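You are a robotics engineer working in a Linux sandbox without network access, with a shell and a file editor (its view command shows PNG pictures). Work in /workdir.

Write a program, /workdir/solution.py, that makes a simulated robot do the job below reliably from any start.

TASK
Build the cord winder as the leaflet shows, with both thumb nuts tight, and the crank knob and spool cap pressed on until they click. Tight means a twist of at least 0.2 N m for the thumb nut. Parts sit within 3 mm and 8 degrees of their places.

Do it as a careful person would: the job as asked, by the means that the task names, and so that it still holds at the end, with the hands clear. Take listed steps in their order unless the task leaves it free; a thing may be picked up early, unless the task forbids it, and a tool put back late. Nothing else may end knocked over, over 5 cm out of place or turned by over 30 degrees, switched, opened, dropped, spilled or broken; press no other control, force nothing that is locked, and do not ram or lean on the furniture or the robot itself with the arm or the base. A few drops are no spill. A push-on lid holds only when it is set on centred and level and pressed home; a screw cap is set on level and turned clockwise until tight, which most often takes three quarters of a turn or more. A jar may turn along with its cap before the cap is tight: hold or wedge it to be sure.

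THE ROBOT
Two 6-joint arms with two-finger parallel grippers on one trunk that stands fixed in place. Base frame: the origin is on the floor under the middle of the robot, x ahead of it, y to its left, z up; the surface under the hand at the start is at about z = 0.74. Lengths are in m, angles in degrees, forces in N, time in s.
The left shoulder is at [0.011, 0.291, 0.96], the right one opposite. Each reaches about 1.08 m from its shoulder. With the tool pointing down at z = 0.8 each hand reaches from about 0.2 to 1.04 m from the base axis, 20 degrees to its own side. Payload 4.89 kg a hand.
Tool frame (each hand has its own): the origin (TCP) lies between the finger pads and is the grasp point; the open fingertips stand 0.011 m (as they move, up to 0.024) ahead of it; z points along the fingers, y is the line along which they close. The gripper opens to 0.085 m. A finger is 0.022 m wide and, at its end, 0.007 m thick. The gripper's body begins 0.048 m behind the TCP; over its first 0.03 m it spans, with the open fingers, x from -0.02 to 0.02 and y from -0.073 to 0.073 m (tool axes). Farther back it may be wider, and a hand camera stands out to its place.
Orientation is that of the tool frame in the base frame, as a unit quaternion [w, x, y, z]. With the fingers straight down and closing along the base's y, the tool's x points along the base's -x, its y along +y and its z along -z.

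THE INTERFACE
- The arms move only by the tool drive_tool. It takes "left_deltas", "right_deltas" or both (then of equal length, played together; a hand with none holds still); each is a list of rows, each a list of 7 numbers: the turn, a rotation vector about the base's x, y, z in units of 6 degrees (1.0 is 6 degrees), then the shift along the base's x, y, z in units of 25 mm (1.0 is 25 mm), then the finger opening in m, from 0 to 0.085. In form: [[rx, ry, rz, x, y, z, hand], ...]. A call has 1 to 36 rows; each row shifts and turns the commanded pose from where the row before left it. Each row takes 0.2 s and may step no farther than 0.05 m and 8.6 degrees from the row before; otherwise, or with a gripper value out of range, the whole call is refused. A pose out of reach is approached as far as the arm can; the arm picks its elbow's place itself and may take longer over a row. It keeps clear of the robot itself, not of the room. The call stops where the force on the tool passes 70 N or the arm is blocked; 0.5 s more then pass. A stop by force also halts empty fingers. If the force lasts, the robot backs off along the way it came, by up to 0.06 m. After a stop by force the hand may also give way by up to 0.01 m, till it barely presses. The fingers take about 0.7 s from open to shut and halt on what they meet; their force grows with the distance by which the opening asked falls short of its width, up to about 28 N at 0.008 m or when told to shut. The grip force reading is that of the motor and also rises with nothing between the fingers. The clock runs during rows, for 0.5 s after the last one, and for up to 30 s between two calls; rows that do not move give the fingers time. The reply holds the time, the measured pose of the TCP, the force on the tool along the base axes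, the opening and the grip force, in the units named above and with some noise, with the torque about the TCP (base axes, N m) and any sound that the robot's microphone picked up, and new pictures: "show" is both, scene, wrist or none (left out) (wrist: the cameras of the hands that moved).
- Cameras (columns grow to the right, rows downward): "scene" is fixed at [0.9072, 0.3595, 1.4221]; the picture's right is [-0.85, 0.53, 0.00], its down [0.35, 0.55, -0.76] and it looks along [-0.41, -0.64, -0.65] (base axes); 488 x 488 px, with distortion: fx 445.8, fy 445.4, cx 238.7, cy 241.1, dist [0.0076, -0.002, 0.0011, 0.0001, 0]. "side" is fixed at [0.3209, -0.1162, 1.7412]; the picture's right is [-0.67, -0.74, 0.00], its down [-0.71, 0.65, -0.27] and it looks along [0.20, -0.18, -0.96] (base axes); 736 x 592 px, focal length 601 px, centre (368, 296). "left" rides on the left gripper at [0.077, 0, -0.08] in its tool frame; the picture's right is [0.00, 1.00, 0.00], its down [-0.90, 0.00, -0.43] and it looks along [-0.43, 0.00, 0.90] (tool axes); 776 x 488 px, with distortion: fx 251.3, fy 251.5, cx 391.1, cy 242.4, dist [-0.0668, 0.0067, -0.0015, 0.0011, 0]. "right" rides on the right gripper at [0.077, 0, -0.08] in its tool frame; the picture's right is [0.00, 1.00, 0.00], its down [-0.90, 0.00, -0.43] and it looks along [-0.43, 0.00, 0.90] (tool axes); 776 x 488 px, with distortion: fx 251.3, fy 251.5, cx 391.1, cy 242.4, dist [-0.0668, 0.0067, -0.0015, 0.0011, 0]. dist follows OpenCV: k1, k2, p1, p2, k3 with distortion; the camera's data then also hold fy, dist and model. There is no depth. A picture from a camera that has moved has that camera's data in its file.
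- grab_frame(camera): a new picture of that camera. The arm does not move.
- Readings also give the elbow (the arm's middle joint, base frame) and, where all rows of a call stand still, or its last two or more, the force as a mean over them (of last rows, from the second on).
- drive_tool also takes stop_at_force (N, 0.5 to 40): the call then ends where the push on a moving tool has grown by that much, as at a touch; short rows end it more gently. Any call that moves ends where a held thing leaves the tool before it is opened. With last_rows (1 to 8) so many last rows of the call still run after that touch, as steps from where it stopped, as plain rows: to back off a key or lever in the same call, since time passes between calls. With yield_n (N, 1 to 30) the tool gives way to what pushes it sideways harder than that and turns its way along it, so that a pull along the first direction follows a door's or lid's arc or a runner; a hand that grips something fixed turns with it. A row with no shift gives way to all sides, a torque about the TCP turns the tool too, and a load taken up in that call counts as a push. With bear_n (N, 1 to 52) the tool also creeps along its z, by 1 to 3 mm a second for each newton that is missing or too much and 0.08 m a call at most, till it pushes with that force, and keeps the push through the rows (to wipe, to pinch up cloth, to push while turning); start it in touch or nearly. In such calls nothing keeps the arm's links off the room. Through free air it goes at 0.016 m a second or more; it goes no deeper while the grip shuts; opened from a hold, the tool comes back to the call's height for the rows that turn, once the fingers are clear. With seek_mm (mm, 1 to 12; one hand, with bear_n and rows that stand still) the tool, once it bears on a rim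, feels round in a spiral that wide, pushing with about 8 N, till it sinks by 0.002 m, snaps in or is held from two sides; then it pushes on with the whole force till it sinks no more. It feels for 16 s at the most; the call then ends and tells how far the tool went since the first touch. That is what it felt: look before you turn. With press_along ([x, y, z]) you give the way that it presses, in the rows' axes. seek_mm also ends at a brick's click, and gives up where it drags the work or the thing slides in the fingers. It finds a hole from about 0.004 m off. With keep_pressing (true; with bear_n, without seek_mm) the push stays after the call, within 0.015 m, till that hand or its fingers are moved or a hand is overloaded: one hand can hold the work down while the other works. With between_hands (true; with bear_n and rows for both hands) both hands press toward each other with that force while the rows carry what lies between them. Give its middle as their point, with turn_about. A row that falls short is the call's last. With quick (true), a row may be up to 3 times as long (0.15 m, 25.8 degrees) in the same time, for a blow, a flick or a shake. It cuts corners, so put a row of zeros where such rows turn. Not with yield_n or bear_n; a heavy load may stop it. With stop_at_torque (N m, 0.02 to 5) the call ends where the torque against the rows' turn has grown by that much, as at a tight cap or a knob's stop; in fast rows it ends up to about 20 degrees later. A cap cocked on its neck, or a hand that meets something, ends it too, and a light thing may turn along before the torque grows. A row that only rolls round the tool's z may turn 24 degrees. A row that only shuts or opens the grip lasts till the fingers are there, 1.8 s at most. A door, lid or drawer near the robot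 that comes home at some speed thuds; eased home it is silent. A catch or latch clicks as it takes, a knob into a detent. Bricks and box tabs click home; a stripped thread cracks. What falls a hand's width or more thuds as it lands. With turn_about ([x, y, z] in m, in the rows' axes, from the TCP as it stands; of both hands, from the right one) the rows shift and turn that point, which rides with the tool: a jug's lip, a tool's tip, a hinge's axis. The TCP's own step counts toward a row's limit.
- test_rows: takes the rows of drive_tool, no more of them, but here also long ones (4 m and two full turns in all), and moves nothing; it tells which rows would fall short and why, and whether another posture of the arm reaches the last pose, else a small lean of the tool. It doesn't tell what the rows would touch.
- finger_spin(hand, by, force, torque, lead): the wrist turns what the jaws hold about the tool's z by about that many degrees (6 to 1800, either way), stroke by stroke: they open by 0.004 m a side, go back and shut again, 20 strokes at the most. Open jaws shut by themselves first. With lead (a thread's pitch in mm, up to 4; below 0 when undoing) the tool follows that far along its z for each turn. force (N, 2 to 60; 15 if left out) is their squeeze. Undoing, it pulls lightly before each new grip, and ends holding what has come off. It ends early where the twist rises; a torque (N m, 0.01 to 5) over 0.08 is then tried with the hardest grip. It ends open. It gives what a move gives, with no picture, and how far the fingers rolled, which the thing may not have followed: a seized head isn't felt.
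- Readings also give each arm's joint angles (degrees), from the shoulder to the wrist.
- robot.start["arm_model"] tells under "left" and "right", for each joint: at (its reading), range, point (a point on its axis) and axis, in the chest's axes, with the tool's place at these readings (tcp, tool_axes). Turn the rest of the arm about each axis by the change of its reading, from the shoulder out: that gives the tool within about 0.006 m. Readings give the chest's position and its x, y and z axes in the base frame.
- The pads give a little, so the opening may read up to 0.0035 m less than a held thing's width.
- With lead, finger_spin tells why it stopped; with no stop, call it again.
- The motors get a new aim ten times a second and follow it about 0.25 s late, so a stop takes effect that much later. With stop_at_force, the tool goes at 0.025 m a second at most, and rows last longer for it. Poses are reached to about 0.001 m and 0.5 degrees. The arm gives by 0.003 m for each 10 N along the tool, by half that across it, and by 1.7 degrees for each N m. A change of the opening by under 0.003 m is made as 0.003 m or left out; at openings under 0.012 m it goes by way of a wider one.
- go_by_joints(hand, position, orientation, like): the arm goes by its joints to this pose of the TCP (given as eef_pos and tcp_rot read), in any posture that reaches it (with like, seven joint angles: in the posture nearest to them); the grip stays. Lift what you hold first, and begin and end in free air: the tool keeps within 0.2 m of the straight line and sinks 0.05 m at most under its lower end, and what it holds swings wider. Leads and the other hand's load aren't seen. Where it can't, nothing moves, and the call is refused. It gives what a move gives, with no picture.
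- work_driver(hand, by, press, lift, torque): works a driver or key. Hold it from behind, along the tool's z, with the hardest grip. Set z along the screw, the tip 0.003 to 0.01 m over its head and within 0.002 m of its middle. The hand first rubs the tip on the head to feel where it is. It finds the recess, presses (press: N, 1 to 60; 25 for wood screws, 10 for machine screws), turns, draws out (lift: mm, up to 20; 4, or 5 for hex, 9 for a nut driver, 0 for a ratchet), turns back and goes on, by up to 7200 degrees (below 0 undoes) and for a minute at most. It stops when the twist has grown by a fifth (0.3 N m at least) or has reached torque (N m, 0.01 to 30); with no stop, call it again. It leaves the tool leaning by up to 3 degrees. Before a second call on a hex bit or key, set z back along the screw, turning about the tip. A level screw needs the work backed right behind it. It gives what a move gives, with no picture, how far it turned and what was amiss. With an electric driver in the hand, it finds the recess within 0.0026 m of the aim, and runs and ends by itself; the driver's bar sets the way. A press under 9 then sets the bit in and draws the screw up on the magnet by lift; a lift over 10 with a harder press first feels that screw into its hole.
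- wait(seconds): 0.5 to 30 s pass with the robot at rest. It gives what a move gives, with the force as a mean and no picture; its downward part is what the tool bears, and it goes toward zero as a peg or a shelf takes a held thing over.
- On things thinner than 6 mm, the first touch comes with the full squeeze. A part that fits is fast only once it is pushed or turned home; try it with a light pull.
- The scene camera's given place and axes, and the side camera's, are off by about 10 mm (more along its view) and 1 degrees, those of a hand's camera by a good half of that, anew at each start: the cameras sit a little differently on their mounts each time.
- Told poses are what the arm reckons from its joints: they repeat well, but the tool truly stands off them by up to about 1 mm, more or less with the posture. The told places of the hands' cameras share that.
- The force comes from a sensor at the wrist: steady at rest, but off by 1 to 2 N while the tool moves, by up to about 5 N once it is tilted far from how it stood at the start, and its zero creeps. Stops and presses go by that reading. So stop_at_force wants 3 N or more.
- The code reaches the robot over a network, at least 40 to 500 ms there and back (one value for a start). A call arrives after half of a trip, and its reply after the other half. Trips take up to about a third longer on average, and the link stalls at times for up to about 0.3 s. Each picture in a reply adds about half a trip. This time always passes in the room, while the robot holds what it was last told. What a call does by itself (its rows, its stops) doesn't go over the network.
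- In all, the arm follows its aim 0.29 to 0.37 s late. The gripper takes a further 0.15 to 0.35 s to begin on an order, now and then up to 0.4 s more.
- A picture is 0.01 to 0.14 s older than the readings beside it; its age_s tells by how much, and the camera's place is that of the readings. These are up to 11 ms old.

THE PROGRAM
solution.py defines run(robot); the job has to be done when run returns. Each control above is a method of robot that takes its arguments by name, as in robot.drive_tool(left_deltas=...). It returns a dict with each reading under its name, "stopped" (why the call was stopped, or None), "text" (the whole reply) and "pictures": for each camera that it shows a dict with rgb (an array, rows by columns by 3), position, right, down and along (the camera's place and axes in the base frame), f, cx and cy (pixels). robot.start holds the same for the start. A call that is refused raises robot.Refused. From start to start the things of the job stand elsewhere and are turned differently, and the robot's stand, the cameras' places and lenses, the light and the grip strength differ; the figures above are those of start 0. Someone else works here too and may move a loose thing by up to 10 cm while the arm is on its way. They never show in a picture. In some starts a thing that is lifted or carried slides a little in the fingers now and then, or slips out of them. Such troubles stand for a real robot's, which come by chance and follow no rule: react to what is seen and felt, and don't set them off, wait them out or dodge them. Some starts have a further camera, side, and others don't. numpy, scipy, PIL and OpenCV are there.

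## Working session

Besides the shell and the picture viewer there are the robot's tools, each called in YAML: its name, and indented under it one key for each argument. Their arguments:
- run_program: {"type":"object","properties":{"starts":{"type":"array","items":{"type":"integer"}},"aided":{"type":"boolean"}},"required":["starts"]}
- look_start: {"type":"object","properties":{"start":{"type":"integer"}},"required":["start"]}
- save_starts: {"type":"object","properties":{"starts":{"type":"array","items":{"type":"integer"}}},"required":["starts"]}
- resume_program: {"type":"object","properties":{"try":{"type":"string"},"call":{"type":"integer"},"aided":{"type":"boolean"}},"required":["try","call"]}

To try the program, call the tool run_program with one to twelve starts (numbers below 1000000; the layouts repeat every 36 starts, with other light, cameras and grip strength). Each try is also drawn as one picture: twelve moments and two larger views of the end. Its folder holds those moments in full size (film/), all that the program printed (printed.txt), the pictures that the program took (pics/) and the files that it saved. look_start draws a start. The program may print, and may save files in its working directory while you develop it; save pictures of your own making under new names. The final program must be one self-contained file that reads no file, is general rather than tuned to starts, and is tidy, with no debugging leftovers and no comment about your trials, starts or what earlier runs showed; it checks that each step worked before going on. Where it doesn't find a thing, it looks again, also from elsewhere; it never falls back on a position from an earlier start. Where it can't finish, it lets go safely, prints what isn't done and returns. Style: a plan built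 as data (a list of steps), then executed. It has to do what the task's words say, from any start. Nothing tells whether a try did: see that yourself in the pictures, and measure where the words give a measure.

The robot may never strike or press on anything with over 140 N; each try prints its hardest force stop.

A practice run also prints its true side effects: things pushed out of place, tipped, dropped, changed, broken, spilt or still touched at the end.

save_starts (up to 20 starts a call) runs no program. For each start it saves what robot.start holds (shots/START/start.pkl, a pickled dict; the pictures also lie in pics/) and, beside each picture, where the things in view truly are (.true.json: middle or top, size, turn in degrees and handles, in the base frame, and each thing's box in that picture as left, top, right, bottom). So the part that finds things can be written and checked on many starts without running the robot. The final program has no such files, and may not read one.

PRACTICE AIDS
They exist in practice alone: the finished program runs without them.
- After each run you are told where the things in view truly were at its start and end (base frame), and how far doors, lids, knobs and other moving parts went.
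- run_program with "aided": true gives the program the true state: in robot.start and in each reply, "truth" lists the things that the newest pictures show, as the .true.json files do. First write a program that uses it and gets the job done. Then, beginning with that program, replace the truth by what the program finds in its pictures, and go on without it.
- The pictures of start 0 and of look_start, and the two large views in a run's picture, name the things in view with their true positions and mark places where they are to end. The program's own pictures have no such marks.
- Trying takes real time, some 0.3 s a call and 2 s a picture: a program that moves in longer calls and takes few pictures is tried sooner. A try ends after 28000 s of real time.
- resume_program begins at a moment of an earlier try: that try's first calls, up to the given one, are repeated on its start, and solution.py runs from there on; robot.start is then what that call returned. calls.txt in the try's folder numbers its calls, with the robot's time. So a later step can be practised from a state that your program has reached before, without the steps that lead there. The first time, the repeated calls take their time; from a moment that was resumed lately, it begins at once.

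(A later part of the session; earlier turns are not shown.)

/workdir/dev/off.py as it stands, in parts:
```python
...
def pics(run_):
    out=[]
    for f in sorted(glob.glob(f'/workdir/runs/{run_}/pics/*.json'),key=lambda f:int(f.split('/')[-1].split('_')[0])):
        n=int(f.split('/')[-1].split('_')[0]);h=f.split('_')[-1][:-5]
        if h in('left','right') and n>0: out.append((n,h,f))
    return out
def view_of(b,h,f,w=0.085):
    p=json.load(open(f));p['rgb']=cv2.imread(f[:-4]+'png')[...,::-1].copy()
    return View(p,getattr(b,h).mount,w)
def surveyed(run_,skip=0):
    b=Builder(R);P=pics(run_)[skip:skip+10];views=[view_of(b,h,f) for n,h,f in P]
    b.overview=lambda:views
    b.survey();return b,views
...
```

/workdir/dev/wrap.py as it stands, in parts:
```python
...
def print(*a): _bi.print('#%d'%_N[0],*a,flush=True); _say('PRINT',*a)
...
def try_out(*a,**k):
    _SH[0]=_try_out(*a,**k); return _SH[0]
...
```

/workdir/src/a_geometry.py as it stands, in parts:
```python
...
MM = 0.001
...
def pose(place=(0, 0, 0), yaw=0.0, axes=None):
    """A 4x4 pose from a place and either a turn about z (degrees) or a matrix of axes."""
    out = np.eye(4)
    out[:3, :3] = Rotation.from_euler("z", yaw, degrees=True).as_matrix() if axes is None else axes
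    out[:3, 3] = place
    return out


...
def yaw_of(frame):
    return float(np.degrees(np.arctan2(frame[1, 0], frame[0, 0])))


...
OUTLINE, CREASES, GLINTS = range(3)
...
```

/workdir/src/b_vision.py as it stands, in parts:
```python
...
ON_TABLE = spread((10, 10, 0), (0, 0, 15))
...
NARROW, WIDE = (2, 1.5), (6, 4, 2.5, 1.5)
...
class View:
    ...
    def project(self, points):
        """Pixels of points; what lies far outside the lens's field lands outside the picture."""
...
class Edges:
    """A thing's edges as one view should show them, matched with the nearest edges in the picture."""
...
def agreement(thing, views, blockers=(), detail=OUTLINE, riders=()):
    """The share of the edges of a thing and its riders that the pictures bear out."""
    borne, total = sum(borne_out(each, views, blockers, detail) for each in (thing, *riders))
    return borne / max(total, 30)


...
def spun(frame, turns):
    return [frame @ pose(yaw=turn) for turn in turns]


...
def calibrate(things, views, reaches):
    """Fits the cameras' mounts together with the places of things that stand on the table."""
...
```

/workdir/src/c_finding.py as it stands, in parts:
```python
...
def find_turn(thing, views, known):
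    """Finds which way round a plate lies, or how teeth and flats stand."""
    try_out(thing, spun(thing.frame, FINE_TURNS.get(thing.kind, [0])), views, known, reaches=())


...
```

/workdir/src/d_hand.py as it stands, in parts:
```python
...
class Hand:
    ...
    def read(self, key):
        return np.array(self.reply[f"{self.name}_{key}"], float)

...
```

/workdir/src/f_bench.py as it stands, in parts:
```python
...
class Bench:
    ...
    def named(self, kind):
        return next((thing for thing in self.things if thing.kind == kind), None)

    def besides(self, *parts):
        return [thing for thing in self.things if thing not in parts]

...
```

View /workdir/runs/036_start143/film.png

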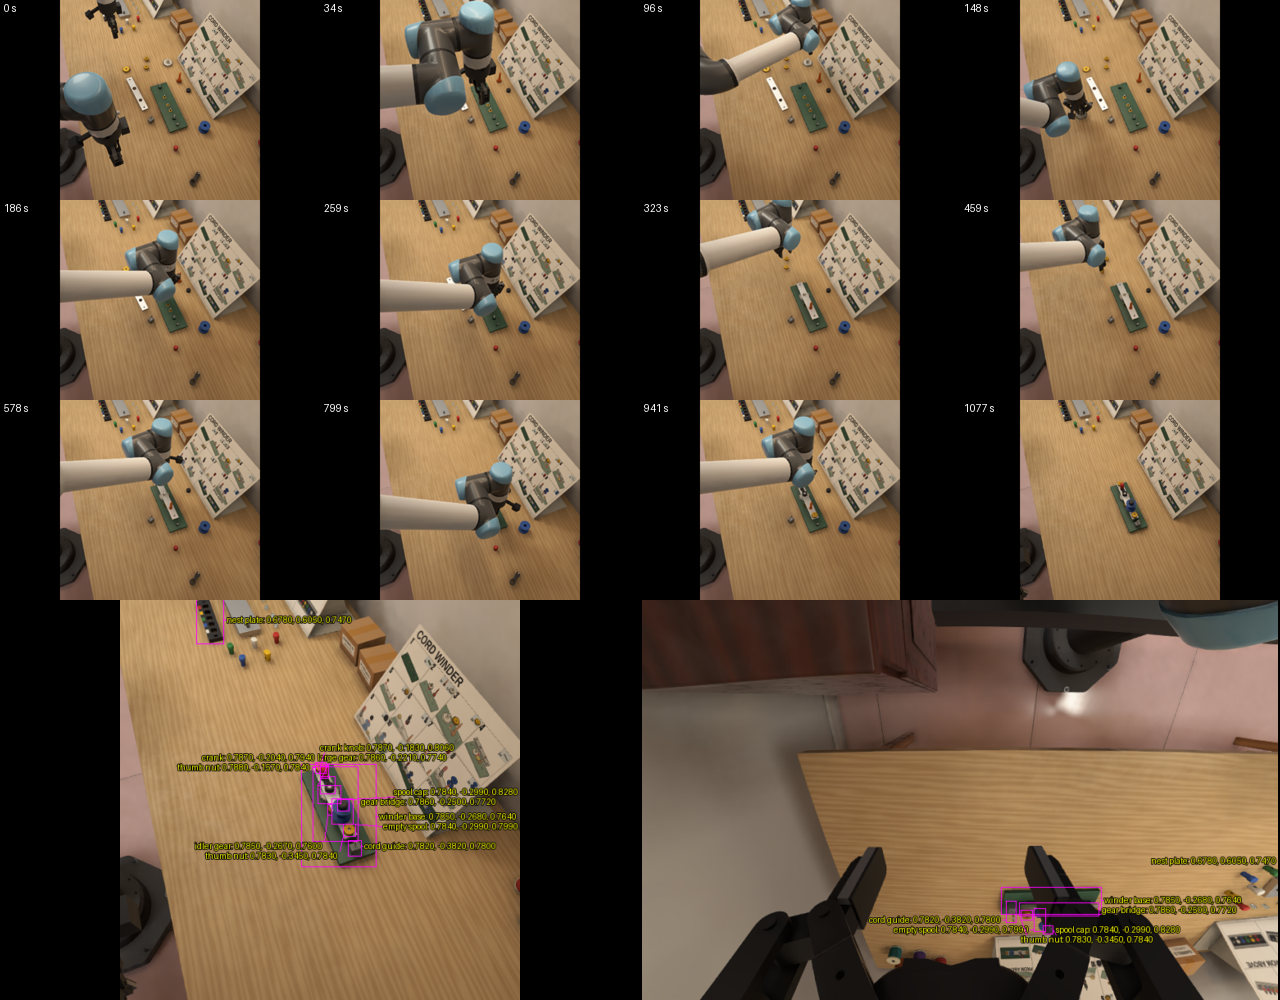

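```bash
cd /workdir && cat > dev/check_end.py <<'EOF'
"""usage: python dev/check_end.py < text with 'start N' and 'truly, at the end' lines"""
import re, sys, numpy as np
want={'large gear':(-47,0,774),'idler gear':(-.4,0,760),'spindle gear':(32.1,0,793),'gear bridge':(-17,0,772),'crank':(-64,0,793.5),
'empty spool':(32.1,0,799),'cord guide':(115,0,780),'crank knob':(-84,0,806),'spool cap':(32.1,0,828)}
for line in sys.stdin:
    if ':' not in line: continue
    s,rest=line.split(':',1)
    items=re.findall(r'([a-z ]+?) middle \[([^\]]+)\], turned (-?[\d.]+)',rest)
    T=[(n.strip(),np.array(eval(p)),float(t)) for n,p,t in items]
    b=[t for t in T if t[0]=='winder base'][0]
    a=np.radians(b[2]);R=np.array([[np.cos(a),np.sin(a)],[-np.sin(a),np.cos(a)]])
    out=[];turns=[]
    for n,p,t in T:
        L=np.r_[R@(p[:2]-b[1][:2]),p[2]]*1000
        if n=='thumb nut': w=(-111,0,784) if L[0]<0 else (77,0,784)
        elif n in want: w=want[n]
        else: continue
        out.append(f'{n.split()[0] if n!="crank knob" and n!="spool cap" else n.split()[1]}:{np.linalg.norm(L-w):.1f}')
        if n in('gear bridge','crank','cord guide'): turns.append((t-b[2]+90)%180-90)
    print(s,len(out),' '.join(out),'| turns',turns)
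EOF
python dev/check_end.py <<'EOF'
140: winder base middle [0.831, -0.349, 0.764], turned -91.0 degrees; large gear middle [0.832, -0.302, 0.774], turned 148.0 degrees; idler gear middle [0.831, -0.349, 0.76], turned 169.0 degrees; spindle gear middle [0.831, -0.381, 0.793], turned -32.0 degrees; gear bridge middle [0.831, -0.332, 0.772], turned -90.0 degrees; crank middle [0.833, -0.285, 0.794], turned 88.0 degrees; empty spool middle [0.831, -0.381, 0.799], turned 83.0 degrees; cord guide middle [0.83, -0.464, 0.78], turned 90.0 degrees; thumb nut middle [0.83, -0.426, 0.784], turned 145.0 degrees; thumb nut middle [0.832, -0.238, 0.784], turned 153.0 degrees; crank knob middle [0.834, -0.265, 0.806], turned -138.0 degrees; spool cap middle [0.831, -0.381, 0.828], turned 49.0 degrees
141: winder base middle [0.539, -0.156, 0.764], turned 0.0 degrees; large gear middle [0.493, -0.156, 0.774], turned -1.0 degrees; idler gear middle [0.539, -0.156, 0.76], turned 116.0 degrees; spindle gear middle [0.572, -0.157, 0.793], turned -121.0 degrees; gear bridge middle [0.522, -0.156, 0.772], turned 0.0 degrees; crank middle [0.476, -0.155, 0.794], turned 178.0 degrees; empty spool middle [0.572, -0.156, 0.799], turned -62.0 degrees; cord guide middle [0.655, -0.157, 0.78], turned 180.0 degrees; thumb nut middle [0.616, -0.157, 0.784], turned 88.0 degrees; thumb nut middle [0.428, -0.156, 0.784], turned -107.0 degrees; crank knob middle [0.456, -0.154, 0.806], turned -138.0 degrees; spool cap middle [0.572, -0.157, 0.828], turned -128.0 degrees
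142: winder base middle [0.82, -0.258, 0.764], turned -73.0 degrees; large gear middle [0.806, -0.213, 0.774], turned 166.0 degrees; idler gear middle [0.82, -0.258, 0.76], turned 79.0 degrees; spindle gear middle [0.83, -0.289, 0.793], turned -132.0 degrees; gear bridge middle [0.815, -0.241, 0.772], turned -73.0 degrees; crank middle [0.801, -0.197, 0.794], turned 107.0 degrees; empty spool middle [0.83, -0.288, 0.799], turned -71.0 degrees; cord guide middle [0.854, -0.368, 0.78], turned 107.0 degrees; thumb nut middle [0.787, -0.152, 0.784], turned -162.0 degrees; thumb nut middle [0.843, -0.332, 0.784], turned -43.0 degrees; crank knob middle [0.795, -0.178, 0.806], turned 123.0 degrees; spool cap middle [0.83, -0.289, 0.828], turned 145.0 degrees
143: winder base middle [0.785, -0.268, 0.764], turned -91.0 degrees; large gear middle [0.786, -0.221, 0.774], turned 89.0 degrees; idler gear middle [0.785, -0.267, 0.76], turned 98.0 degrees; spindle gear middle [0.784, -0.299, 0.793], turned 91.0 degrees; gear bridge middle [0.786, -0.25, 0.772], turned -91.0 degrees; crank middle [0.787, -0.204, 0.794], turned 89.0 degrees; empty spool middle [0.784, -0.299, 0.799], turned -89.0 degrees; cord guide middle [0.782, -0.382, 0.78], turned 89.0 degrees; thumb nut middle [0.783, -0.345, 0.784], turned -89.0 degrees; thumb nut middle [0.788, -0.157, 0.784], turned -42.0 degrees; crank knob middle [0.787, -0.183, 0.806], turned 61.0 degrees; spool cap middle [0.784, -0.299, 0.828], turned -103.0 degrees
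144: winder base middle [0.785, -0.299, 0.764], turned -89.0 degrees; large gear middle [0.785, -0.252, 0.774], turned -90.0 degrees; idler gear middle [0.785, -0.299, 0.76], turned -27.0 degrees; spindle gear middle [0.786, -0.331, 0.793], turned 155.0 degrees; gear bridge middle [0.785, -0.281, 0.772], turned -89.0 degrees; crank middle [0.785, -0.235, 0.793], turned 89.0 degrees; empty spool middle [0.786, -0.33, 0.799], turned -145.0 degrees; cord guide middle [0.787, -0.413, 0.78], turned -90.0 degrees; thumb nut middle [0.784, -0.188, 0.784], turned -80.0 degrees; thumb nut middle [0.786, -0.376, 0.784], turned -155.0 degrees; crank knob middle [0.786, -0.214, 0.806], turned 120.0 degrees; spool cap middle [0.786, -0.331, 0.828], turned 15.0 degrees
145: winder base middle [0.807, -0.242, 0.764], turned 93.0 degrees; large gear middle [0.81, -0.289, 0.774], turned 36.0 degrees; idler gear middle [0.807, -0.242, 0.76], turned -96.0 degrees; spindle gear middle [0.806, -0.21, 0.793], turned 93.0 degrees; gear bridge middle [0.808, -0.259, 0.772], turned 93.0 degrees; crank middle [0.811, -0.306, 0.794], turned -86.0 degrees; empty spool middle [0.805, -0.209, 0.799], turned 93.0 degrees; cord guide middle [0.802, -0.127, 0.78], turned -88.0 degrees; thumb nut middle [0.804, -0.165, 0.784], turned -44.0 degrees; thumb nut middle [0.813, -0.353, 0.784], turned 133.0 degrees; crank knob middle [0.812, -0.326, 0.806], turned -72.0 degrees; spool cap middle [0.805, -0.21, 0.828], turned 1.0 degrees
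EOF
```

```text
140 11 large:0.2 idler:0.4 spindle:0.6 gear:0.3 crank:1.0 empty:0.6 cord:1.0 thumb:0.3 thumb:0.9 knob:1.5 cap:0.6 | turns [1.0, -1.0, 1.0]
141 11 large:1.0 idler:0.4 spindle:1.3 gear:0.0 crank:1.5 empty:0.9 cord:1.4 thumb:1.0 thumb:0.0 knob:2.2 cap:1.3 | turns [0.0, -2.0, 0.0]
142 11 large:0.3 idler:0.4 spindle:0.7 gear:0.7 crank:0.6 empty:0.9 cord:0.4 thumb:0.6 thumb:0.6 knob:0.6 cap:0.7 | turns [0.0, 0.0, 0.0]
143 11 large:0.2 idler:0.6 spindle:1.2 gear:1.2 crank:1.0 empty:1.2 cord:1.4 thumb:0.7 thumb:1.1 knob:1.1 cap:1.2 | turns [0.0, 0.0, 0.0]
144 11 large:0.8 idler:0.4 spindle:0.4 gear:1.0 crank:1.2 empty:1.2 cord:1.0 thumb:0.9 thumb:0.3 knob:2.7 cap:0.4 | turns [0.0, -2.0, -1.0]
145 11 large:0.5 idler:0.4 spindle:0.7 gear:0.1 crank:0.8 empty:1.0 cord:1.0 thumb:1.0 thumb:0.2 knob:0.6 cap:0.3 | turns [0.0, 1.0, -1.0]
```

run_program:
  starts: [146,147,148,149,150,151]

```text
start 146: the program ran to its end; ended at 1076 s after 360 calls; force stops 0; side effects: none; picture: runs/037_start146/film.png
truly, at the start (base frame, m): winder base middle [0.889, -0.08, 0.764], turned -101.0 degrees; large gear middle [0.742, -0.185, 0.758], turned 141.0 degrees; idler gear middle [0.97, 0.125, 0.745], turned -49.0 degrees; spindle gear middle [0.783, 0.139, 0.778], turned -164.0 degrees; gear bridge middle [0.607, -0.332, 0.745], turned -140.0 degrees; crank middle [0.806, -0.398, 0.755], turned 2.0 degrees; empty spool middle [0.938, -0.307, 0.76], turned 90.0 degrees; cord guide middle [0.834, -0.343, 0.766], turned -37.0 degrees; thumb nut middle [1.034, 0.027, 0.747], turned -167.0 degrees; thumb nut middle [0.73, -0.067, 0.747], turned -164.0 degrees; crank knob middle [0.855, -0.493, 0.754], turned 68.0 degrees; spool cap middle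 [0.683, -0.5, 0.747], turned -96.0 degrees; blue lock plunger middle [0.775, 0.295, 0.756], turned -108.0 degrees; green lock plunger middle [0.755, 0.365, 0.756], turned -84.0 degrees; yellow lock plunger middle [0.855, 0.29, 0.756], turned -75.0 degrees; white lock plunger middle [0.835, 0.365, 0.756], turned -80.0 degrees
truly, at the end (base frame, m): winder base middle [0.859, -0.109, 0.764], turned -87.0 degrees; large gear middle [0.857, -0.062, 0.774], turned 90.0 degrees; idler gear middle [0.859, -0.109, 0.76], turned -23.0 degrees; spindle gear middle [0.861, -0.141, 0.793], turned -146.0 degrees; gear bridge middle [0.859, -0.092, 0.772], turned -87.0 degrees; crank middle [0.857, -0.045, 0.794], turned 89.0 degrees; empty spool middle [0.862, -0.141, 0.799], turned 155.0 degrees; cord guide middle [0.866, -0.223, 0.78], turned -87.0 degrees; thumb nut middle [0.864, -0.186, 0.784], turned -1.0 degrees; thumb nut middle [0.853, 0.002, 0.784], turned -101.0 degrees; crank knob middle [0.858, -0.025, 0.806], turned 43.0 degrees; spool cap middle [0.861, -0.141, 0.828], turned -42.0 degrees
Setback: the thumb nut is not where it was.
Setback: the spool cap is not where it was.
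The cord winder is built.

start 147: the program ran to its end; ended at 979 s after 317 calls; force stops 0; side effects: none; picture: runs/037_start147/film.png
truly, at the start (base frame, m): winder base middle [0.85, -0.299, 0.764], turned -101.0 degrees; large gear middle [0.822, -0.08, 0.758], turned -176.0 degrees; idler gear middle [0.716, -0.107, 0.745], turned -75.0 degrees; spindle gear middle [0.867, 0.096, 0.778], turned -165.0 degrees; gear bridge middle [0.638, -0.283, 0.745], turned 164.0 degrees; crank middle [0.808, -0.675, 0.755], turned -20.0 degrees; empty spool middle [0.66, -0.489, 0.76], turned -100.0 degrees; cord guide middle [0.82, -0.515, 0.766], turned 49.0 degrees; thumb nut middle [0.815, -0.012, 0.747], turned -167.0 degrees; thumb nut middle [0.906, -0.003, 0.747], turned -172.0 degrees; crank knob middle [0.72, -0.415, 0.754], turned 160.0 degrees; spool cap middle [0.697, -0.626, 0.747], turned 43.0 degrees; blue lock plunger middle [0.725, 0.295, 0.756], turned -108.0 degrees; yellow lock plunger middle [0.805, 0.29, 0.756], turned -75.0 degrees; green lock plunger middle [0.705, 0.365, 0.756], turned -84.0 degrees; white lock plunger middle [0.785, 0.365, 0.756], turned -80.0 degrees
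truly, at the end (base frame, m): winder base middle [0.849, -0.299, 0.764], turned -102.0 degrees; large gear middle [0.859, -0.253, 0.774], turned -103.0 degrees; idler gear middle [0.85, -0.299, 0.76], turned 16.0 degrees; spindle gear middle [0.843, -0.331, 0.793], turned 76.0 degrees; gear bridge middle [0.853, -0.283, 0.772], turned -102.0 degrees; crank middle [0.863, -0.237, 0.794], turned 77.0 degrees; empty spool middle [0.843, -0.331, 0.799], turned -44.0 degrees; cord guide middle [0.827, -0.412, 0.78], turned 78.0 degrees; thumb nut middle [0.872, -0.19, 0.784], turned -106.0 degrees; thumb nut middle [0.834, -0.375, 0.784], turned -110.0 degrees; crank knob middle [0.867, -0.217, 0.806], turned 174.0 degrees; spool cap middle [0.843, -0.331, 0.828], turned 61.0 degrees; nest plate middle [0.678, 0.555, 0.747], turned -92.0 degrees
Setback: the cord guide is not where it was.
The cord winder is built.

start 148: the program ran to its end; ended at 665 s after 134 calls; force stops 0; side effects: none; picture: runs/037_start148/film.png
truly, at the start (base frame, m): winder base middle [0.795, -0.272, 0.764], turned 64.0 degrees; large gear middle [0.789, 0.112, 0.758], turned 168.0 degrees; idler gear middle [0.949, 0.145, 0.745], turned -9.0 degrees; spindle gear middle [0.67, 0.025, 0.778], turned -30.0 degrees; gear bridge middle [0.518, -0.451, 0.745], turned 56.0 degrees; crank middle [0.706, -0.552, 0.755], turned 142.0 degrees; empty spool middle [0.917, -0.482, 0.76], turned -48.0 degrees; cord guide middle [0.849, -0.621, 0.766], turned -143.0 degrees; thumb nut middle [0.609, -0.095, 0.747], turned 2.0 degrees; thumb nut middle [0.796, -0.036, 0.747], turned -101.0 degrees; crank knob middle [0.624, -0.313, 0.754], turned -148.0 degrees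; spool cap middle [0.63, -0.358, 0.747], turned -23.0 degrees; blue lock plunger middle [0.675, 0.345, 0.756], turned -108.0 degrees; yellow lock plunger middle [0.755, 0.34, 0.756], turned -75.0 degrees
truly, at the end (base frame, m): winder base middle [0.795, -0.272, 0.764], turned 64.0 degrees; large gear middle [0.789, 0.112, 0.758], turned 168.0 degrees; idler gear middle [0.949, 0.145, 0.745], turned -9.0 degrees; spindle gear middle [0.67, 0.025, 0.778], turned -30.0 degrees; gear bridge middle [0.518, -0.451, 0.745], turned 56.0 degrees; crank middle [0.706, -0.552, 0.755], turned 142.0 degrees; empty spool middle [0.917, -0.482, 0.76], turned -48.0 degrees; cord guide middle [0.849, -0.621, 0.766], turned -143.0 degrees; thumb nut middle [0.609, -0.095, 0.747], turned 2.0 degrees; thumb nut middle [0.796, -0.036, 0.747], turned -101.0 degrees; crank knob middle [0.624, -0.313, 0.754], turned -148.0 degrees; spool cap middle [0.63, -0.358, 0.747], turned -23.0 degrees; green lock plunger middle [0.655, 0.415, 0.756], turned -84.0 degrees
Setback: the large gear is not where it was.
Setback: the left hand met something on its way down.
Setback: the left hand met something on its way down.
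Setback: the left hand met something on its way down.
Setback: the left hand met something on its way down.
Setback: the left hand met something on its way down.
Setback: the left hand met something on its way down.
Setback: the left hand met something on its way down.
Setback: the left hand met something on its way down.
Setback: the left hand met something on its way down.
Setback: the left hand met something on its way down.
Setback: the left hand met something on its way down.
Stopped: no attempt worked. Not done: put_on large gear, put_on spindle gear, put_on idler gear, put_on bridge, screw_on thumb nut, screw_on thumb nut, put_on crank, press_on crank knob, put_on spool, press_on spool cap, put_on cord guide, inspect winder

start 149: the program ran to its end; ended at 898 s after 312 calls; force stops 0; side effects: none; picture: runs/037_start149/film.png
truly, at the start (base frame, m): winder base middle [0.854, -0.289, 0.764], turned -84.0 degrees; large gear middle [0.689, -0.079, 0.758], turned -100.0 degrees; idler gear middle [0.875, -0.08, 0.745], turned 111.0 degrees; spindle gear middle [0.72, -0.274, 0.778], turned 52.0 degrees; gear bridge middle [0.647, -0.431, 0.745], turned -110.0 degrees; crank middle [0.951, -0.385, 0.755], turned -91.0 degrees; empty spool middle [0.886, -0.567, 0.76], turned 131.0 degrees; cord guide middle [0.918, -0.505, 0.766], turned 100.0 degrees; thumb nut middle [0.879, 0.076, 0.747], turned 89.0 degrees; thumb nut middle [0.811, 0.005, 0.747], turned 99.0 degrees; crank knob middle [0.876, -0.678, 0.754], turned 5.0 degrees; spool cap middle [0.745, -0.416, 0.747], turned -152.0 degrees; blue lock plunger middle [0.775, 0.245, 0.756], turned -108.0 degrees; yellow lock plunger middle [0.855, 0.24, 0.756], turned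 -75.0 degrees; green lock plunger middle [0.755, 0.315, 0.756], turned -84.0 degrees; white lock plunger middle [0.835, 0.315, 0.756], turned -80.0 degrees
truly, at the end (base frame, m): winder base middle [0.854, -0.289, 0.764], turned -84.0 degrees; large gear middle [0.849, -0.242, 0.774], turned -147.0 degrees; idler gear middle [0.855, -0.289, 0.76], turned 65.0 degrees; spindle gear middle [0.857, -0.321, 0.793], turned 37.0 degrees; gear bridge middle [0.853, -0.271, 0.772], turned -84.0 degrees; crank middle [0.848, -0.225, 0.794], turned 95.0 degrees; empty spool middle [0.857, -0.321, 0.799], turned 37.0 degrees; cord guide middle [0.865, -0.403, 0.78], turned 96.0 degrees; thumb nut middle [0.862, -0.366, 0.784], turned 157.0 degrees; thumb nut middle [0.844, -0.179, 0.784], turned -58.0 degrees; crank knob middle [0.846, -0.205, 0.806], turned 33.0 degrees; spool cap middle [0.857, -0.321, 0.828], turned -117.0 degrees
Setback: the crank slipped from the fingers.
The cord winder is built.

start 150: the program ran to its end; ended at 932 s after 300 calls; force stops 0; side effects: none; picture: runs/037_start150/film.png
truly, at the start (base frame, m): winder base middle [0.81, -0.176, 0.764], turned -77.0 degrees; large gear middle [0.728, 0.053, 0.758], turned 106.0 degrees; idler gear middle [0.615, -0.221, 0.745], turned -110.0 degrees; spindle gear middle [0.975, 0.037, 0.778], turned -126.0 degrees; gear bridge middle [0.683, -0.145, 0.745], turned -92.0 degrees; crank middle [0.831, -0.553, 0.755], turned -123.0 degrees; empty spool middle [0.57, -0.412, 0.76], turned 135.0 degrees; cord guide middle [0.619, -0.316, 0.766], turned -83.0 degrees; thumb nut middle [0.526, -0.066, 0.747], turned 38.0 degrees; thumb nut middle [0.808, 0.035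, 0.747], turned -88.0 degrees; crank knob middle [0.82, -0.381, 0.754], turned 54.0 degrees; spool cap middle [0.715, -0.398, 0.747], turned -176.0 degrees; blue lock plunger middle [0.725, 0.345, 0.756], turned -108.0 degrees; green lock plunger middle [0.705, 0.415, 0.756], turned -84.0 degrees; yellow lock plunger middle [0.805, 0.34, 0.756], turned -75.0 degrees; white lock plunger middle [0.785, 0.415, 0.756], turned -80.0 degrees
truly, at the end (base frame, m): winder base middle [0.81, -0.176, 0.764], turned -77.0 degrees; large gear middle [0.8, -0.13, 0.774], turned 107.0 degrees; idler gear middle [0.81, -0.176, 0.76], turned -42.0 degrees; spindle gear middle [0.818, -0.208, 0.793], turned -52.0 degrees; gear bridge middle [0.807, -0.16, 0.772], turned -77.0 degrees; crank middle [0.796, -0.114, 0.794], turned 103.0 degrees; empty spool middle [0.818, -0.208, 0.799], turned 131.0 degrees; cord guide middle [0.836, -0.288, 0.78], turned -77.0 degrees; thumb nut middle [0.785, -0.068, 0.784], turned 92.0 degrees; thumb nut middle [0.827, -0.251, 0.784], turned -41.0 degrees; crank knob middle [0.791, -0.094, 0.806], turned 85.0 degrees; spool cap middle [0.818, -0.208, 0.828], turned -160.0 degrees; mug middle [0.03, -0.75, 0.907], turned 110.0 degrees
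The cord winder is built.

start 151: the program ran to its end; ended at 763 s after 283 calls; force stops 0; side effects: none; picture: runs/037_start151/film.png
truly, at the start (base frame, m): winder base middle [0.765, -0.248, 0.764], turned -98.0 degrees; large gear middle [0.888, -0.125, 0.758], turned 13.0 degrees; idler gear middle [0.859, 0.163, 0.745], turned 159.0 degrees; spindle gear middle [0.918, -0.226, 0.778], turned -167.0 degrees; gear bridge middle [0.585, -0.222, 0.745], turned -84.0 degrees; crank middle [0.698, -0.5, 0.755], turned 116.0 degrees; empty spool middle [0.888, -0.313, 0.76], turned -157.0 degrees; cord guide middle [0.62, -0.602, 0.766], turned 6.0 degrees; thumb nut middle [0.569, -0.073, 0.747], turned 28.0 degrees; thumb nut middle [0.665, 0.1, 0.747], turned 27.0 degrees; crank knob middle [0.824, -0.449, 0.754], turned -37.0 degrees; spool cap middle [0.731, -0.563, 0.747], turned 14.0 degrees; blue lock plunger middle [0.725, 0.345, 0.756], turned -108.0 degrees
truly, at the end (base frame, m): winder base middle [0.764, -0.249, 0.764], turned -98.0 degrees; large gear middle [0.771, -0.203, 0.774], turned -41.0 degrees; idler gear middle [0.764, -0.249, 0.76], turned 163.0 degrees; spindle gear middle [0.76, -0.281, 0.793], turned 143.0 degrees; gear bridge middle [0.766, -0.233, 0.772], turned -98.0 degrees; crank middle [0.774, -0.186, 0.794], turned 80.0 degrees; empty spool middle [0.76, -0.282, 0.799], turned -157.0 degrees; cord guide middle [0.748, -0.363, 0.78], turned 81.0 degrees; thumb nut middle [0.78, -0.139, 0.784], turned 89.0 degrees; thumb nut middle [0.754, -0.325, 0.784], turned 27.0 degrees; crank knob middle [0.777, -0.166, 0.806], turned -29.0 degrees; spool cap middle [0.76, -0.281, 0.828], turned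 40.0 degrees; nest plate middle [0.678, 0.605, 0.747], turned -92.0 degrees
The cord winder is built.
```

```bash
cd /workdir; cut -c1-260 runs/037_start148/calls.txt | sed -n 1,75p; ls runs/037_start148/pics | wc -l; cat dev/tools_of.py; cat dev/off.py
```

```text
1 2.7 s drive_tool
2 3.9 s drive_tool
3 6.2 s drive_tool
4 8.8 s drive_tool
5 11.5 s drive_tool
6 15.5 s drive_tool
7 16.8 s drive_tool
8 18.8 s drive_tool
9 21.3 s drive_tool
10 24.1 s drive_tool
11 26.8 s drive_tool
12 30.0 s drive_tool
13 33.0 s drive_tool
14 35.4 s drive_tool
15 69.9 s drive_tool
16 74.6 s drive_tool
17 79.2 s drive_tool
18 83.1 s drive_tool
19 88.8 s drive_tool
20 90.9 s drive_tool
21 96.1 s drive_tool
22 100.7 s drive_tool
23 105.3 s drive_tool
24 111.2 s drive_tool
25 116.1 s drive_tool
26 120.8 s drive_tool
27 125.4 s drive_tool
28 129.0 s drive_tool
29 131.7 s drive_tool
30 136.1 s drive_tool
31 138.8 s drive_tool
32 143.2 s drive_tool
33 145.9 s drive_tool
34 178.4 s drive_tool
35 183.0 s drive_tool
36 187.7 s drive_tool
37 219.8 s drive_tool
38 224.4 s drive_tool
39 229.1 s drive_tool
40 264.2 s drive_tool
41 267.4 s drive_tool
42 269.3 s drive_tool
43 270.6 s drive_tool
44 275.8 s drive_tool
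45 280.4 s drive_tool
46 285.0 s drive_tool
47 289.6 s drive_tool
48 296.6 s drive_tool
49 301.9 s drive_tool
50 305.0 s drive_tool
51 307.2 s drive_tool
52 308.6 s drive_tool
53 313.7 s drive_tool
54 318.2 s drive_tool
55 322.9 s drive_tool
56 327.6 s drive_tool
57 334.4 s drive_tool
58 339.8 s drive_tool
59 347.9 s drive_tool
60 349.9 s drive_tool
61 351.2 s drive_tool
62 358.2 s drive_tool
63 362.7 s drive_tool
64 367.3 s drive_tool
65 371.9 s drive_tool
66 378.8 s drive_tool
67 384.2 s drive_tool
68 387.4 s drive_tool
69 389.5 s drive_tool
70 390.8 s drive_tool
71 396.0 s drive_tool
72 400.5 s drive_tool
73 405.2 s drive_tool
74 409.9 s drive_tool
75 416.9 s drive_tool
170
import sys,json,glob,numpy as np
exec(''.join(open(f).read() for f in sorted(glob.glob('/workdir/src/*.py'))))
class R: start={f'{h}_{k}':v for h in('left','right') for k,v in (('tcp_rot',[0,0,1,0]),('eef_pos',[.5,0,1]))}
H={h:Hand(R,h) for h in('left','right')}
run_,a,b=sys.argv[1],int(sys.argv[2]),int(sys.argv[3])
np.set_printoptions(precision=3,suppress=True,linewidth=200)
for f in sorted(glob.glob(f'runs/{run_}/pics/*.json')):
    n=int(f.split('/')[-1][:3]);h=f.split('_')[-1][:-5]
    if a<=n<=b and h in H:
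        p=json.load(open(f));l,_,r=np.linalg.svd(np.c_[p['right'],p['down'],p['along']])
        t=pose(p['position'],axes=l@r)@inverse(CAMERA_IN_TOOL)
        y,le=yaw_and_lean(t)
        print(n,h,t[:3,3],'yaw %.0f'%y,'lean',le[:2].round(0),'roll %.0f slack %.0f'%(H[h].roll(t),H[h].fold(t)[0]*1000))
"""offline survey from a run's own pictures"""
import sys,json,glob,numpy as np
exec(''.join(open(f).read() for f in sorted(glob.glob('/workdir/src/*.py'))))
np.set_printoptions(precision=3,suppress=True,linewidth=200)
class R: start={f'{h}_{k}':v for h in('left','right') for k,v in (('tcp_rot',[0,0,1,0]),('eef_pos',[.5,0,1]))}
def pics(run_):
    out=[]
    for f in sorted(glob.glob(f'/workdir/runs/{run_}/pics/*.json'),key=lambda f:int(f.split('/')[-1].split('_')[0])):
        n=int(f.split('/')[-1].split('_')[0]);h=f.split('_')[-1][:-5]
        if h in('left','right') and n>0: out.append((n,h,f))
    return out
def view_of(b,h,f,w=0.085):
    p=json.load(open(f));p['rgb']=cv2.imread(f[:-4]+'png')[...,::-1].copy()
    return View(p,getattr(b,h).mount,w)
def surveyed(run_,skip=0):
    b=Builder(R);P=pics(run_)[skip:skip+10];views=[view_of(b,h,f) for n,h,f in P]
    b.overview=lambda:views
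    b.survey();return b,views
def topmap(b,views,name,extra=None):
    G=WORK_AREA;pl=G.place(np.moveaxis(np.indices(G.counts*2),0,-1)/2-.25);pts=np.dstack([pl,np.full(pl.shape[:2],TABLE)])
    best=np.zeros(pl.shape[:2]);img=np.zeros(pl.shape[:2]+(3,))
    for v in views:
        px=v.project(pts);w=v.sample(px,v.clear())/((pts-v.camera[:3,3])**2).sum(2);m=w>best
        img[m]=v.sample(px)[m];best[m]=w[m]
    c=b.clutter.repeat(2,0).repeat(2,1);img[c^ndimage.binary_erosion(c)]=(255,0,255)
    img=cv2.resize(np.uint8(img)[::-1,::-1,::-1].copy(),None,fx=2,fy=2)
    for t in b.things:
        r,cc=(t.middle[:2]-G.corner)/CELL*4;cv2.putText(img,t.kind,(int(img.shape[1]-cc),int(img.shape[0]-r)),0,.45,(255,0,0),1)
    cv2.imwrite(name,img)
if __name__=='__main__':
    b,views=surveyed(sys.argv[1])
    for t in b.things: print(t.kind,t.middle,'%.0f'%yaw_of(t.frame),'agr %.2f'%agreement(t,nearest(views,t),b.things))
    topmap(b,views,'/workdir/t.png')
    known=[t for t in b.things if t.kind!='thumb nut']
    for t,s in candidates('thumb nut',views,[b.named('leaflet')],12):
        p=t.middle;near=nearest(views,t);try_out(t,[t.frame],near,known,ON_TABLE,WIDE)
        print(p,'score %.2f agr %.2f'%(s,agreement(t,near,known)),len(near),[k.kind for k in known if overlaps(t,k)])
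```

View /workdir/runs/037_start148/film.png

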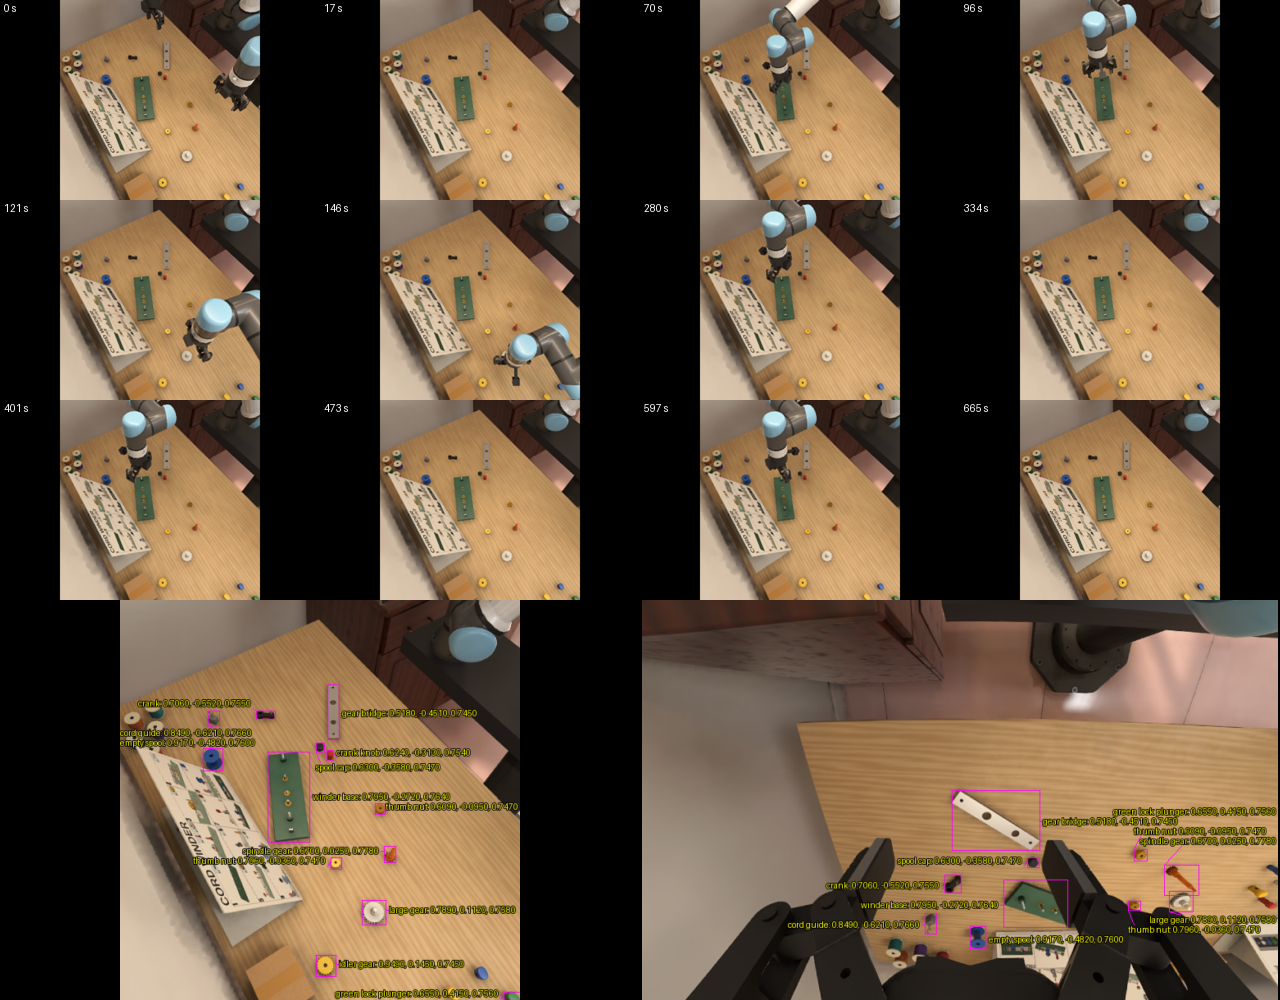

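```bash
cd /workdir && python dev/tools_of.py 037_start148 10 62; python dev/off.py 037_start148 | head -14
```

```text
11 right [ 0.519 -0.58   1.05 ] yaw -0 lean [ 0. -0.] roll 35 slack 322
12 right [ 0.719 -0.68   1.05 ] yaw -45 lean [0. 0.] roll -13 slack 133
13 right [ 0.859 -0.519  1.05 ] yaw -0 lean [-0. -8.] roll 17 slack 84
15 right [ 0.838 -0.22   1.05 ] yaw -0 lean [-0. -8.] roll -5 slack 85
16 right [ 0.699 -0.12   1.05 ] yaw 60 lean [0. 0.] roll 46 slack 137
18 right [ 0.519 -0.24   1.05 ] yaw -0 lean [0. 0.] roll -6 slack 316
19 right [ 0.689 -0.36   1.05 ] yaw 0 lean [ 0. -0.] roll 7 slack 202
21 right [ 0.796 -0.272  0.871] yaw 111 lean [ 0. -0.] roll 110 slack 161
23 right [ 0.795 -0.272  0.871] yaw 1 lean [-0. -0.] roll -0 slack 161
24 right [ 0.796 -0.271  0.871] yaw -109 lean [0. 0.] roll -110 slack 160
27 right [0.788 0.114 0.877] yaw -8 lean [ 0. -0.] roll -35 slack 9
30 right [ 0.794 -0.271  0.97 ] yaw -109 lean [ 0. -0.] roll -110 slack 131
32 right [ 0.794 -0.271  0.971] yaw 1 lean [ 0. -0.] roll 0 slack 132
33 right [ 0.794 -0.272  0.971] yaw 111 lean [-0.  0.] roll 110 slack 131
37 left [0.79  0.112 0.968] yaw -123 lean [ 0. -0.] roll -110 slack 91
38 left [0.789 0.112 0.969] yaw -13 lean [-0.  0.] roll 0 slack 91
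40 left [0.79  0.112 0.969] yaw 97 lean [0. 0.] roll 110 slack 90
43 left [0.796 0.073 0.818] yaw 97 lean [-0. -0.] roll 113 slack 108
46 left [0.751 0.122 0.818] yaw -13 lean [-0. -0.] roll 0 slack 168
48 left [0.813 0.148 0.818] yaw -123 lean [0. 0.] roll -113 slack 119
50 left [0.908 0.11  0.854] yaw -124 lean [0. 0.] roll -112 slack 12
52 left [0.886 0.075 0.854] yaw -14 lean [0. 0.] roll 0 slack 20
53 left [0.87  0.04  0.854] yaw 96 lean [0. 0.] roll 112 slack 19
54 left [0.899 0.102 0.86 ] yaw 100 lean [0. 0.] roll 112 slack 16
56 left [0.911 0.14  0.86 ] yaw -10 lean [ 0. -0.] roll 0 slack 18
57 left [0.931 0.175 0.86 ] yaw -120 lean [ 0. -0.] roll -112 slack 9
58 left [0.994 0.118 0.886] yaw -6 lean [-15. -18.] roll 1 slack 20
61 left [0.996 0.118 0.848] yaw -7 lean [-15. -18.] roll 0 slack 22
leaflet [ 1.011 -0.218  0.873] -90 agr 0.49
base [ 0.796 -0.272  0.766] 64 agr 0.57
bridge [ 0.518 -0.451  0.745] 56 agr 0.75
large gear [0.79  0.112 0.758] 2 agr 0.50
idler gear [0.95  0.145 0.745] -8 agr 0.52
spool [ 0.918 -0.482  0.76 ] 2 agr 0.59
spindle gear [0.671 0.026 0.778] -0 agr 0.46
crank [ 0.706 -0.551  0.755] 142 agr 0.51
spool cap [ 0.631 -0.357  0.748] 1 agr 0.87
crank knob [ 0.625 -0.313  0.754] -2 agr 0.66
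cord guide [ 0.85  -0.621  0.766] 37 agr 0.44
thumb nut [ 0.797 -0.036  0.748] 0 agr 0.61
thumb nut [ 0.61  -0.094  0.748] 1 agr 0.59
[ 0.798 -0.034  0.748] score 0.66 agr 0.61 4 []
```

```bash
cd /workdir && python dev/tools_of.py 037_start148 61 200 | head -40; cat > /tmp/a.py <<'EOF'
import sys; sys.argv=['x','037_start148']
exec(open('/workdir/dev/off.py').read().split("if __name__")[0])
b,views=surveyed('037_start148')
P={n:(h,f) for n,h,f in pics('037_start148')}
close=[view_of(b,*P[n]) for n in (21,23,24)]
base=b.named('base');find_turn(base,close,b.things)
calibrate(b.besides(b.named('leaflet')),views+close,(4,2.5,1.5,1.5))
import pickle
g=b.named('large gear');print(g.middle)
v=view_of(b,*P[27],w=0.0416)
for th in (g,):
    rough=True
    try_out(g,spun(g.frame,[0]),[v],b.things,ON_TABLE,WIDE);print(g.middle,agreement(g,[v],b.things))
    find_turn(g,[v],b.things);print(g.middle,yaw_of(g.frame),agreement(g,[v],b.things))
    frames = [pose((x * MM, y * MM, 0)) @ g.frame for x in (0, -1.5, 1.5) for y in (0, -1.5, 1.5)]
    try_out(g,frames,[v],b.things);print(g.middle,yaw_of(g.frame),agreement(g,[v],b.things))
def draw(v,things,f=6,c=None,half=70):
    c=v.project(things[0].middle).astype(int) if c is None else c
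    x0,y0=max(c[0]-half,0),max(c[1]-half,0)
    im=np.uint8(v.image[y0:y0+2*half,x0:x0+2*half,::-1]);im=cv2.resize(im,None,fx=f,fy=f,interpolation=cv2.INTER_CUBIC);raw=im.copy()
    for t in things:
        for p in Edges(v,t,b.things,OUTLINE).pixels: cv2.circle(im,(int((p[0]-x0+.5)*f),int((p[1]-y0+.5)*f)),1,(0,0,255),-1)
    return np.hstack([raw,im])
cv2.imwrite('/workdir/t.png',draw(v,[g],5,half=60))
EOF
python /tmp/a.py
```

```text
61 left [0.996 0.118 0.848] yaw -7 lean [-15. -18.] roll 0 slack 22
64 right [ 0.795 -0.271  0.97 ] yaw 111 lean [ 0. -0.] roll 110 slack 132
66 right [ 0.794 -0.271  0.97 ] yaw 1 lean [ 0. -0.] roll 0 slack 133
67 right [ 0.795 -0.271  0.97 ] yaw -109 lean [-0. -0.] roll -110 slack 131
70 left [0.994 0.111 0.885] yaw -2 lean [ 15. -30.] roll 14 slack 17
72 left [0.992 0.112 0.848] yaw -3 lean [ 14. -30.] roll 13 slack 25
76 right [ 0.794 -0.271  0.97 ] yaw 111 lean [-0. -0.] roll 110 slack 132
77 right [ 0.794 -0.271  0.97 ] yaw 1 lean [-0. -0.] roll -0 slack 133
78 right [ 0.794 -0.271  0.97 ] yaw -109 lean [0. 0.] roll -110 slack 131
81 left [0.994 0.119 0.887] yaw -8 lean [-15. -18.] roll -1 slack 19
83 left [0.99  0.109 0.853] yaw 178 lean [ 24. -29.] roll -164 slack 5
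87 right [ 0.795 -0.271  0.969] yaw 111 lean [0. 0.] roll 110 slack 131
88 right [ 0.794 -0.271  0.969] yaw 1 lean [ 0. -0.] roll 0 slack 133
89 right [ 0.794 -0.27   0.969] yaw -109 lean [-0. -0.] roll -110 slack 132
92 left [0.993 0.122 0.885] yaw -8 lean [-16. -18.] roll -1 slack 21
94 left [0.991 0.122 0.846] yaw -7 lean [-15. -18.] roll -0 slack 29
97 right [ 0.795 -0.272  0.971] yaw 111 lean [ 0. -0.] roll 110 slack 132
99 right [ 0.794 -0.272  0.971] yaw 1 lean [ 0. -0.] roll 0 slack 133
100 right [ 0.795 -0.272  0.971] yaw -109 lean [-0.  0.] roll -110 slack 130
102 left [1.008 0.126 0.895] yaw -9 lean [-36. -21.] roll -8 slack 35
105 left [1.009 0.128 0.858] yaw -11 lean [-37. -20.] roll -9 slack 34
108 right [ 0.796 -0.272  0.971] yaw 111 lean [0. 0.] roll 110 slack 130
109 right [ 0.795 -0.271  0.971] yaw 1 lean [ 0. -0.] roll 0 slack 132
110 right [ 0.795 -0.271  0.971] yaw -109 lean [ 0. -0.] roll -110 slack 131
113 left [0.989 0.117 0.885] yaw -3 lean [ 14. -30.] roll 12 slack 27
115 left [0.991 0.118 0.846] yaw -3 lean [ 14. -30.] roll 12 slack 29
119 right [ 0.795 -0.271  0.971] yaw 111 lean [ 0. -0.] roll 110 slack 130
120 right [ 0.794 -0.271  0.971] yaw 1 lean [ 0. -0.] roll -0 slack 132
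121 right [ 0.795 -0.271  0.971] yaw -109 lean [0. 0.] roll -110 slack 130
123 left [1.002 0.13  0.891] yaw -13 lean [-34. -11.] roll -11 slack 4
126 left [1.012 0.129 0.857] yaw -12 lean [-37. -19.] roll -11 slack 28
129 right [ 0.795 -0.271  0.97 ] yaw 111 lean [-0.  0.] roll 109 slack 130
130 right [ 0.794 -0.271  0.97 ] yaw 1 lean [0. 0.] roll -0 slack 131
131 right [ 0.795 -0.27   0.97 ] yaw -109 lean [ 0. -0.] roll -110 slack 131
134 left [0.992 0.124 0.885] yaw -8 lean [-18. -27.] roll -2 slack 56
136 left [0.994 0.123 0.849] yaw -8 lean [-17. -28.] roll -1 slack 59
139 right [ 0.795 -0.272  0.97 ] yaw 111 lean [ 0. -0.] roll 110 slack 131
140 right [ 0.794 -0.272  0.971] yaw 1 lean [-0. -0.] roll 0 slack 133
141 right [ 0.794 -0.271  0.97 ] yaw -109 lean [ 0. -0.] roll -110 slack 131
144 left [0.992 0.116 0.885] yaw -4 lean [ 14. -30.] roll 11 slack 24
[0.789 0.112 0.758]
[0.789 0.113 0.758] 0.39017947933469915
[0.789 0.113 0.758] 167.58177292681881 0.39153675727748083
[0.789 0.113 0.758] 167.95067277929212 0.3923488759565144
```

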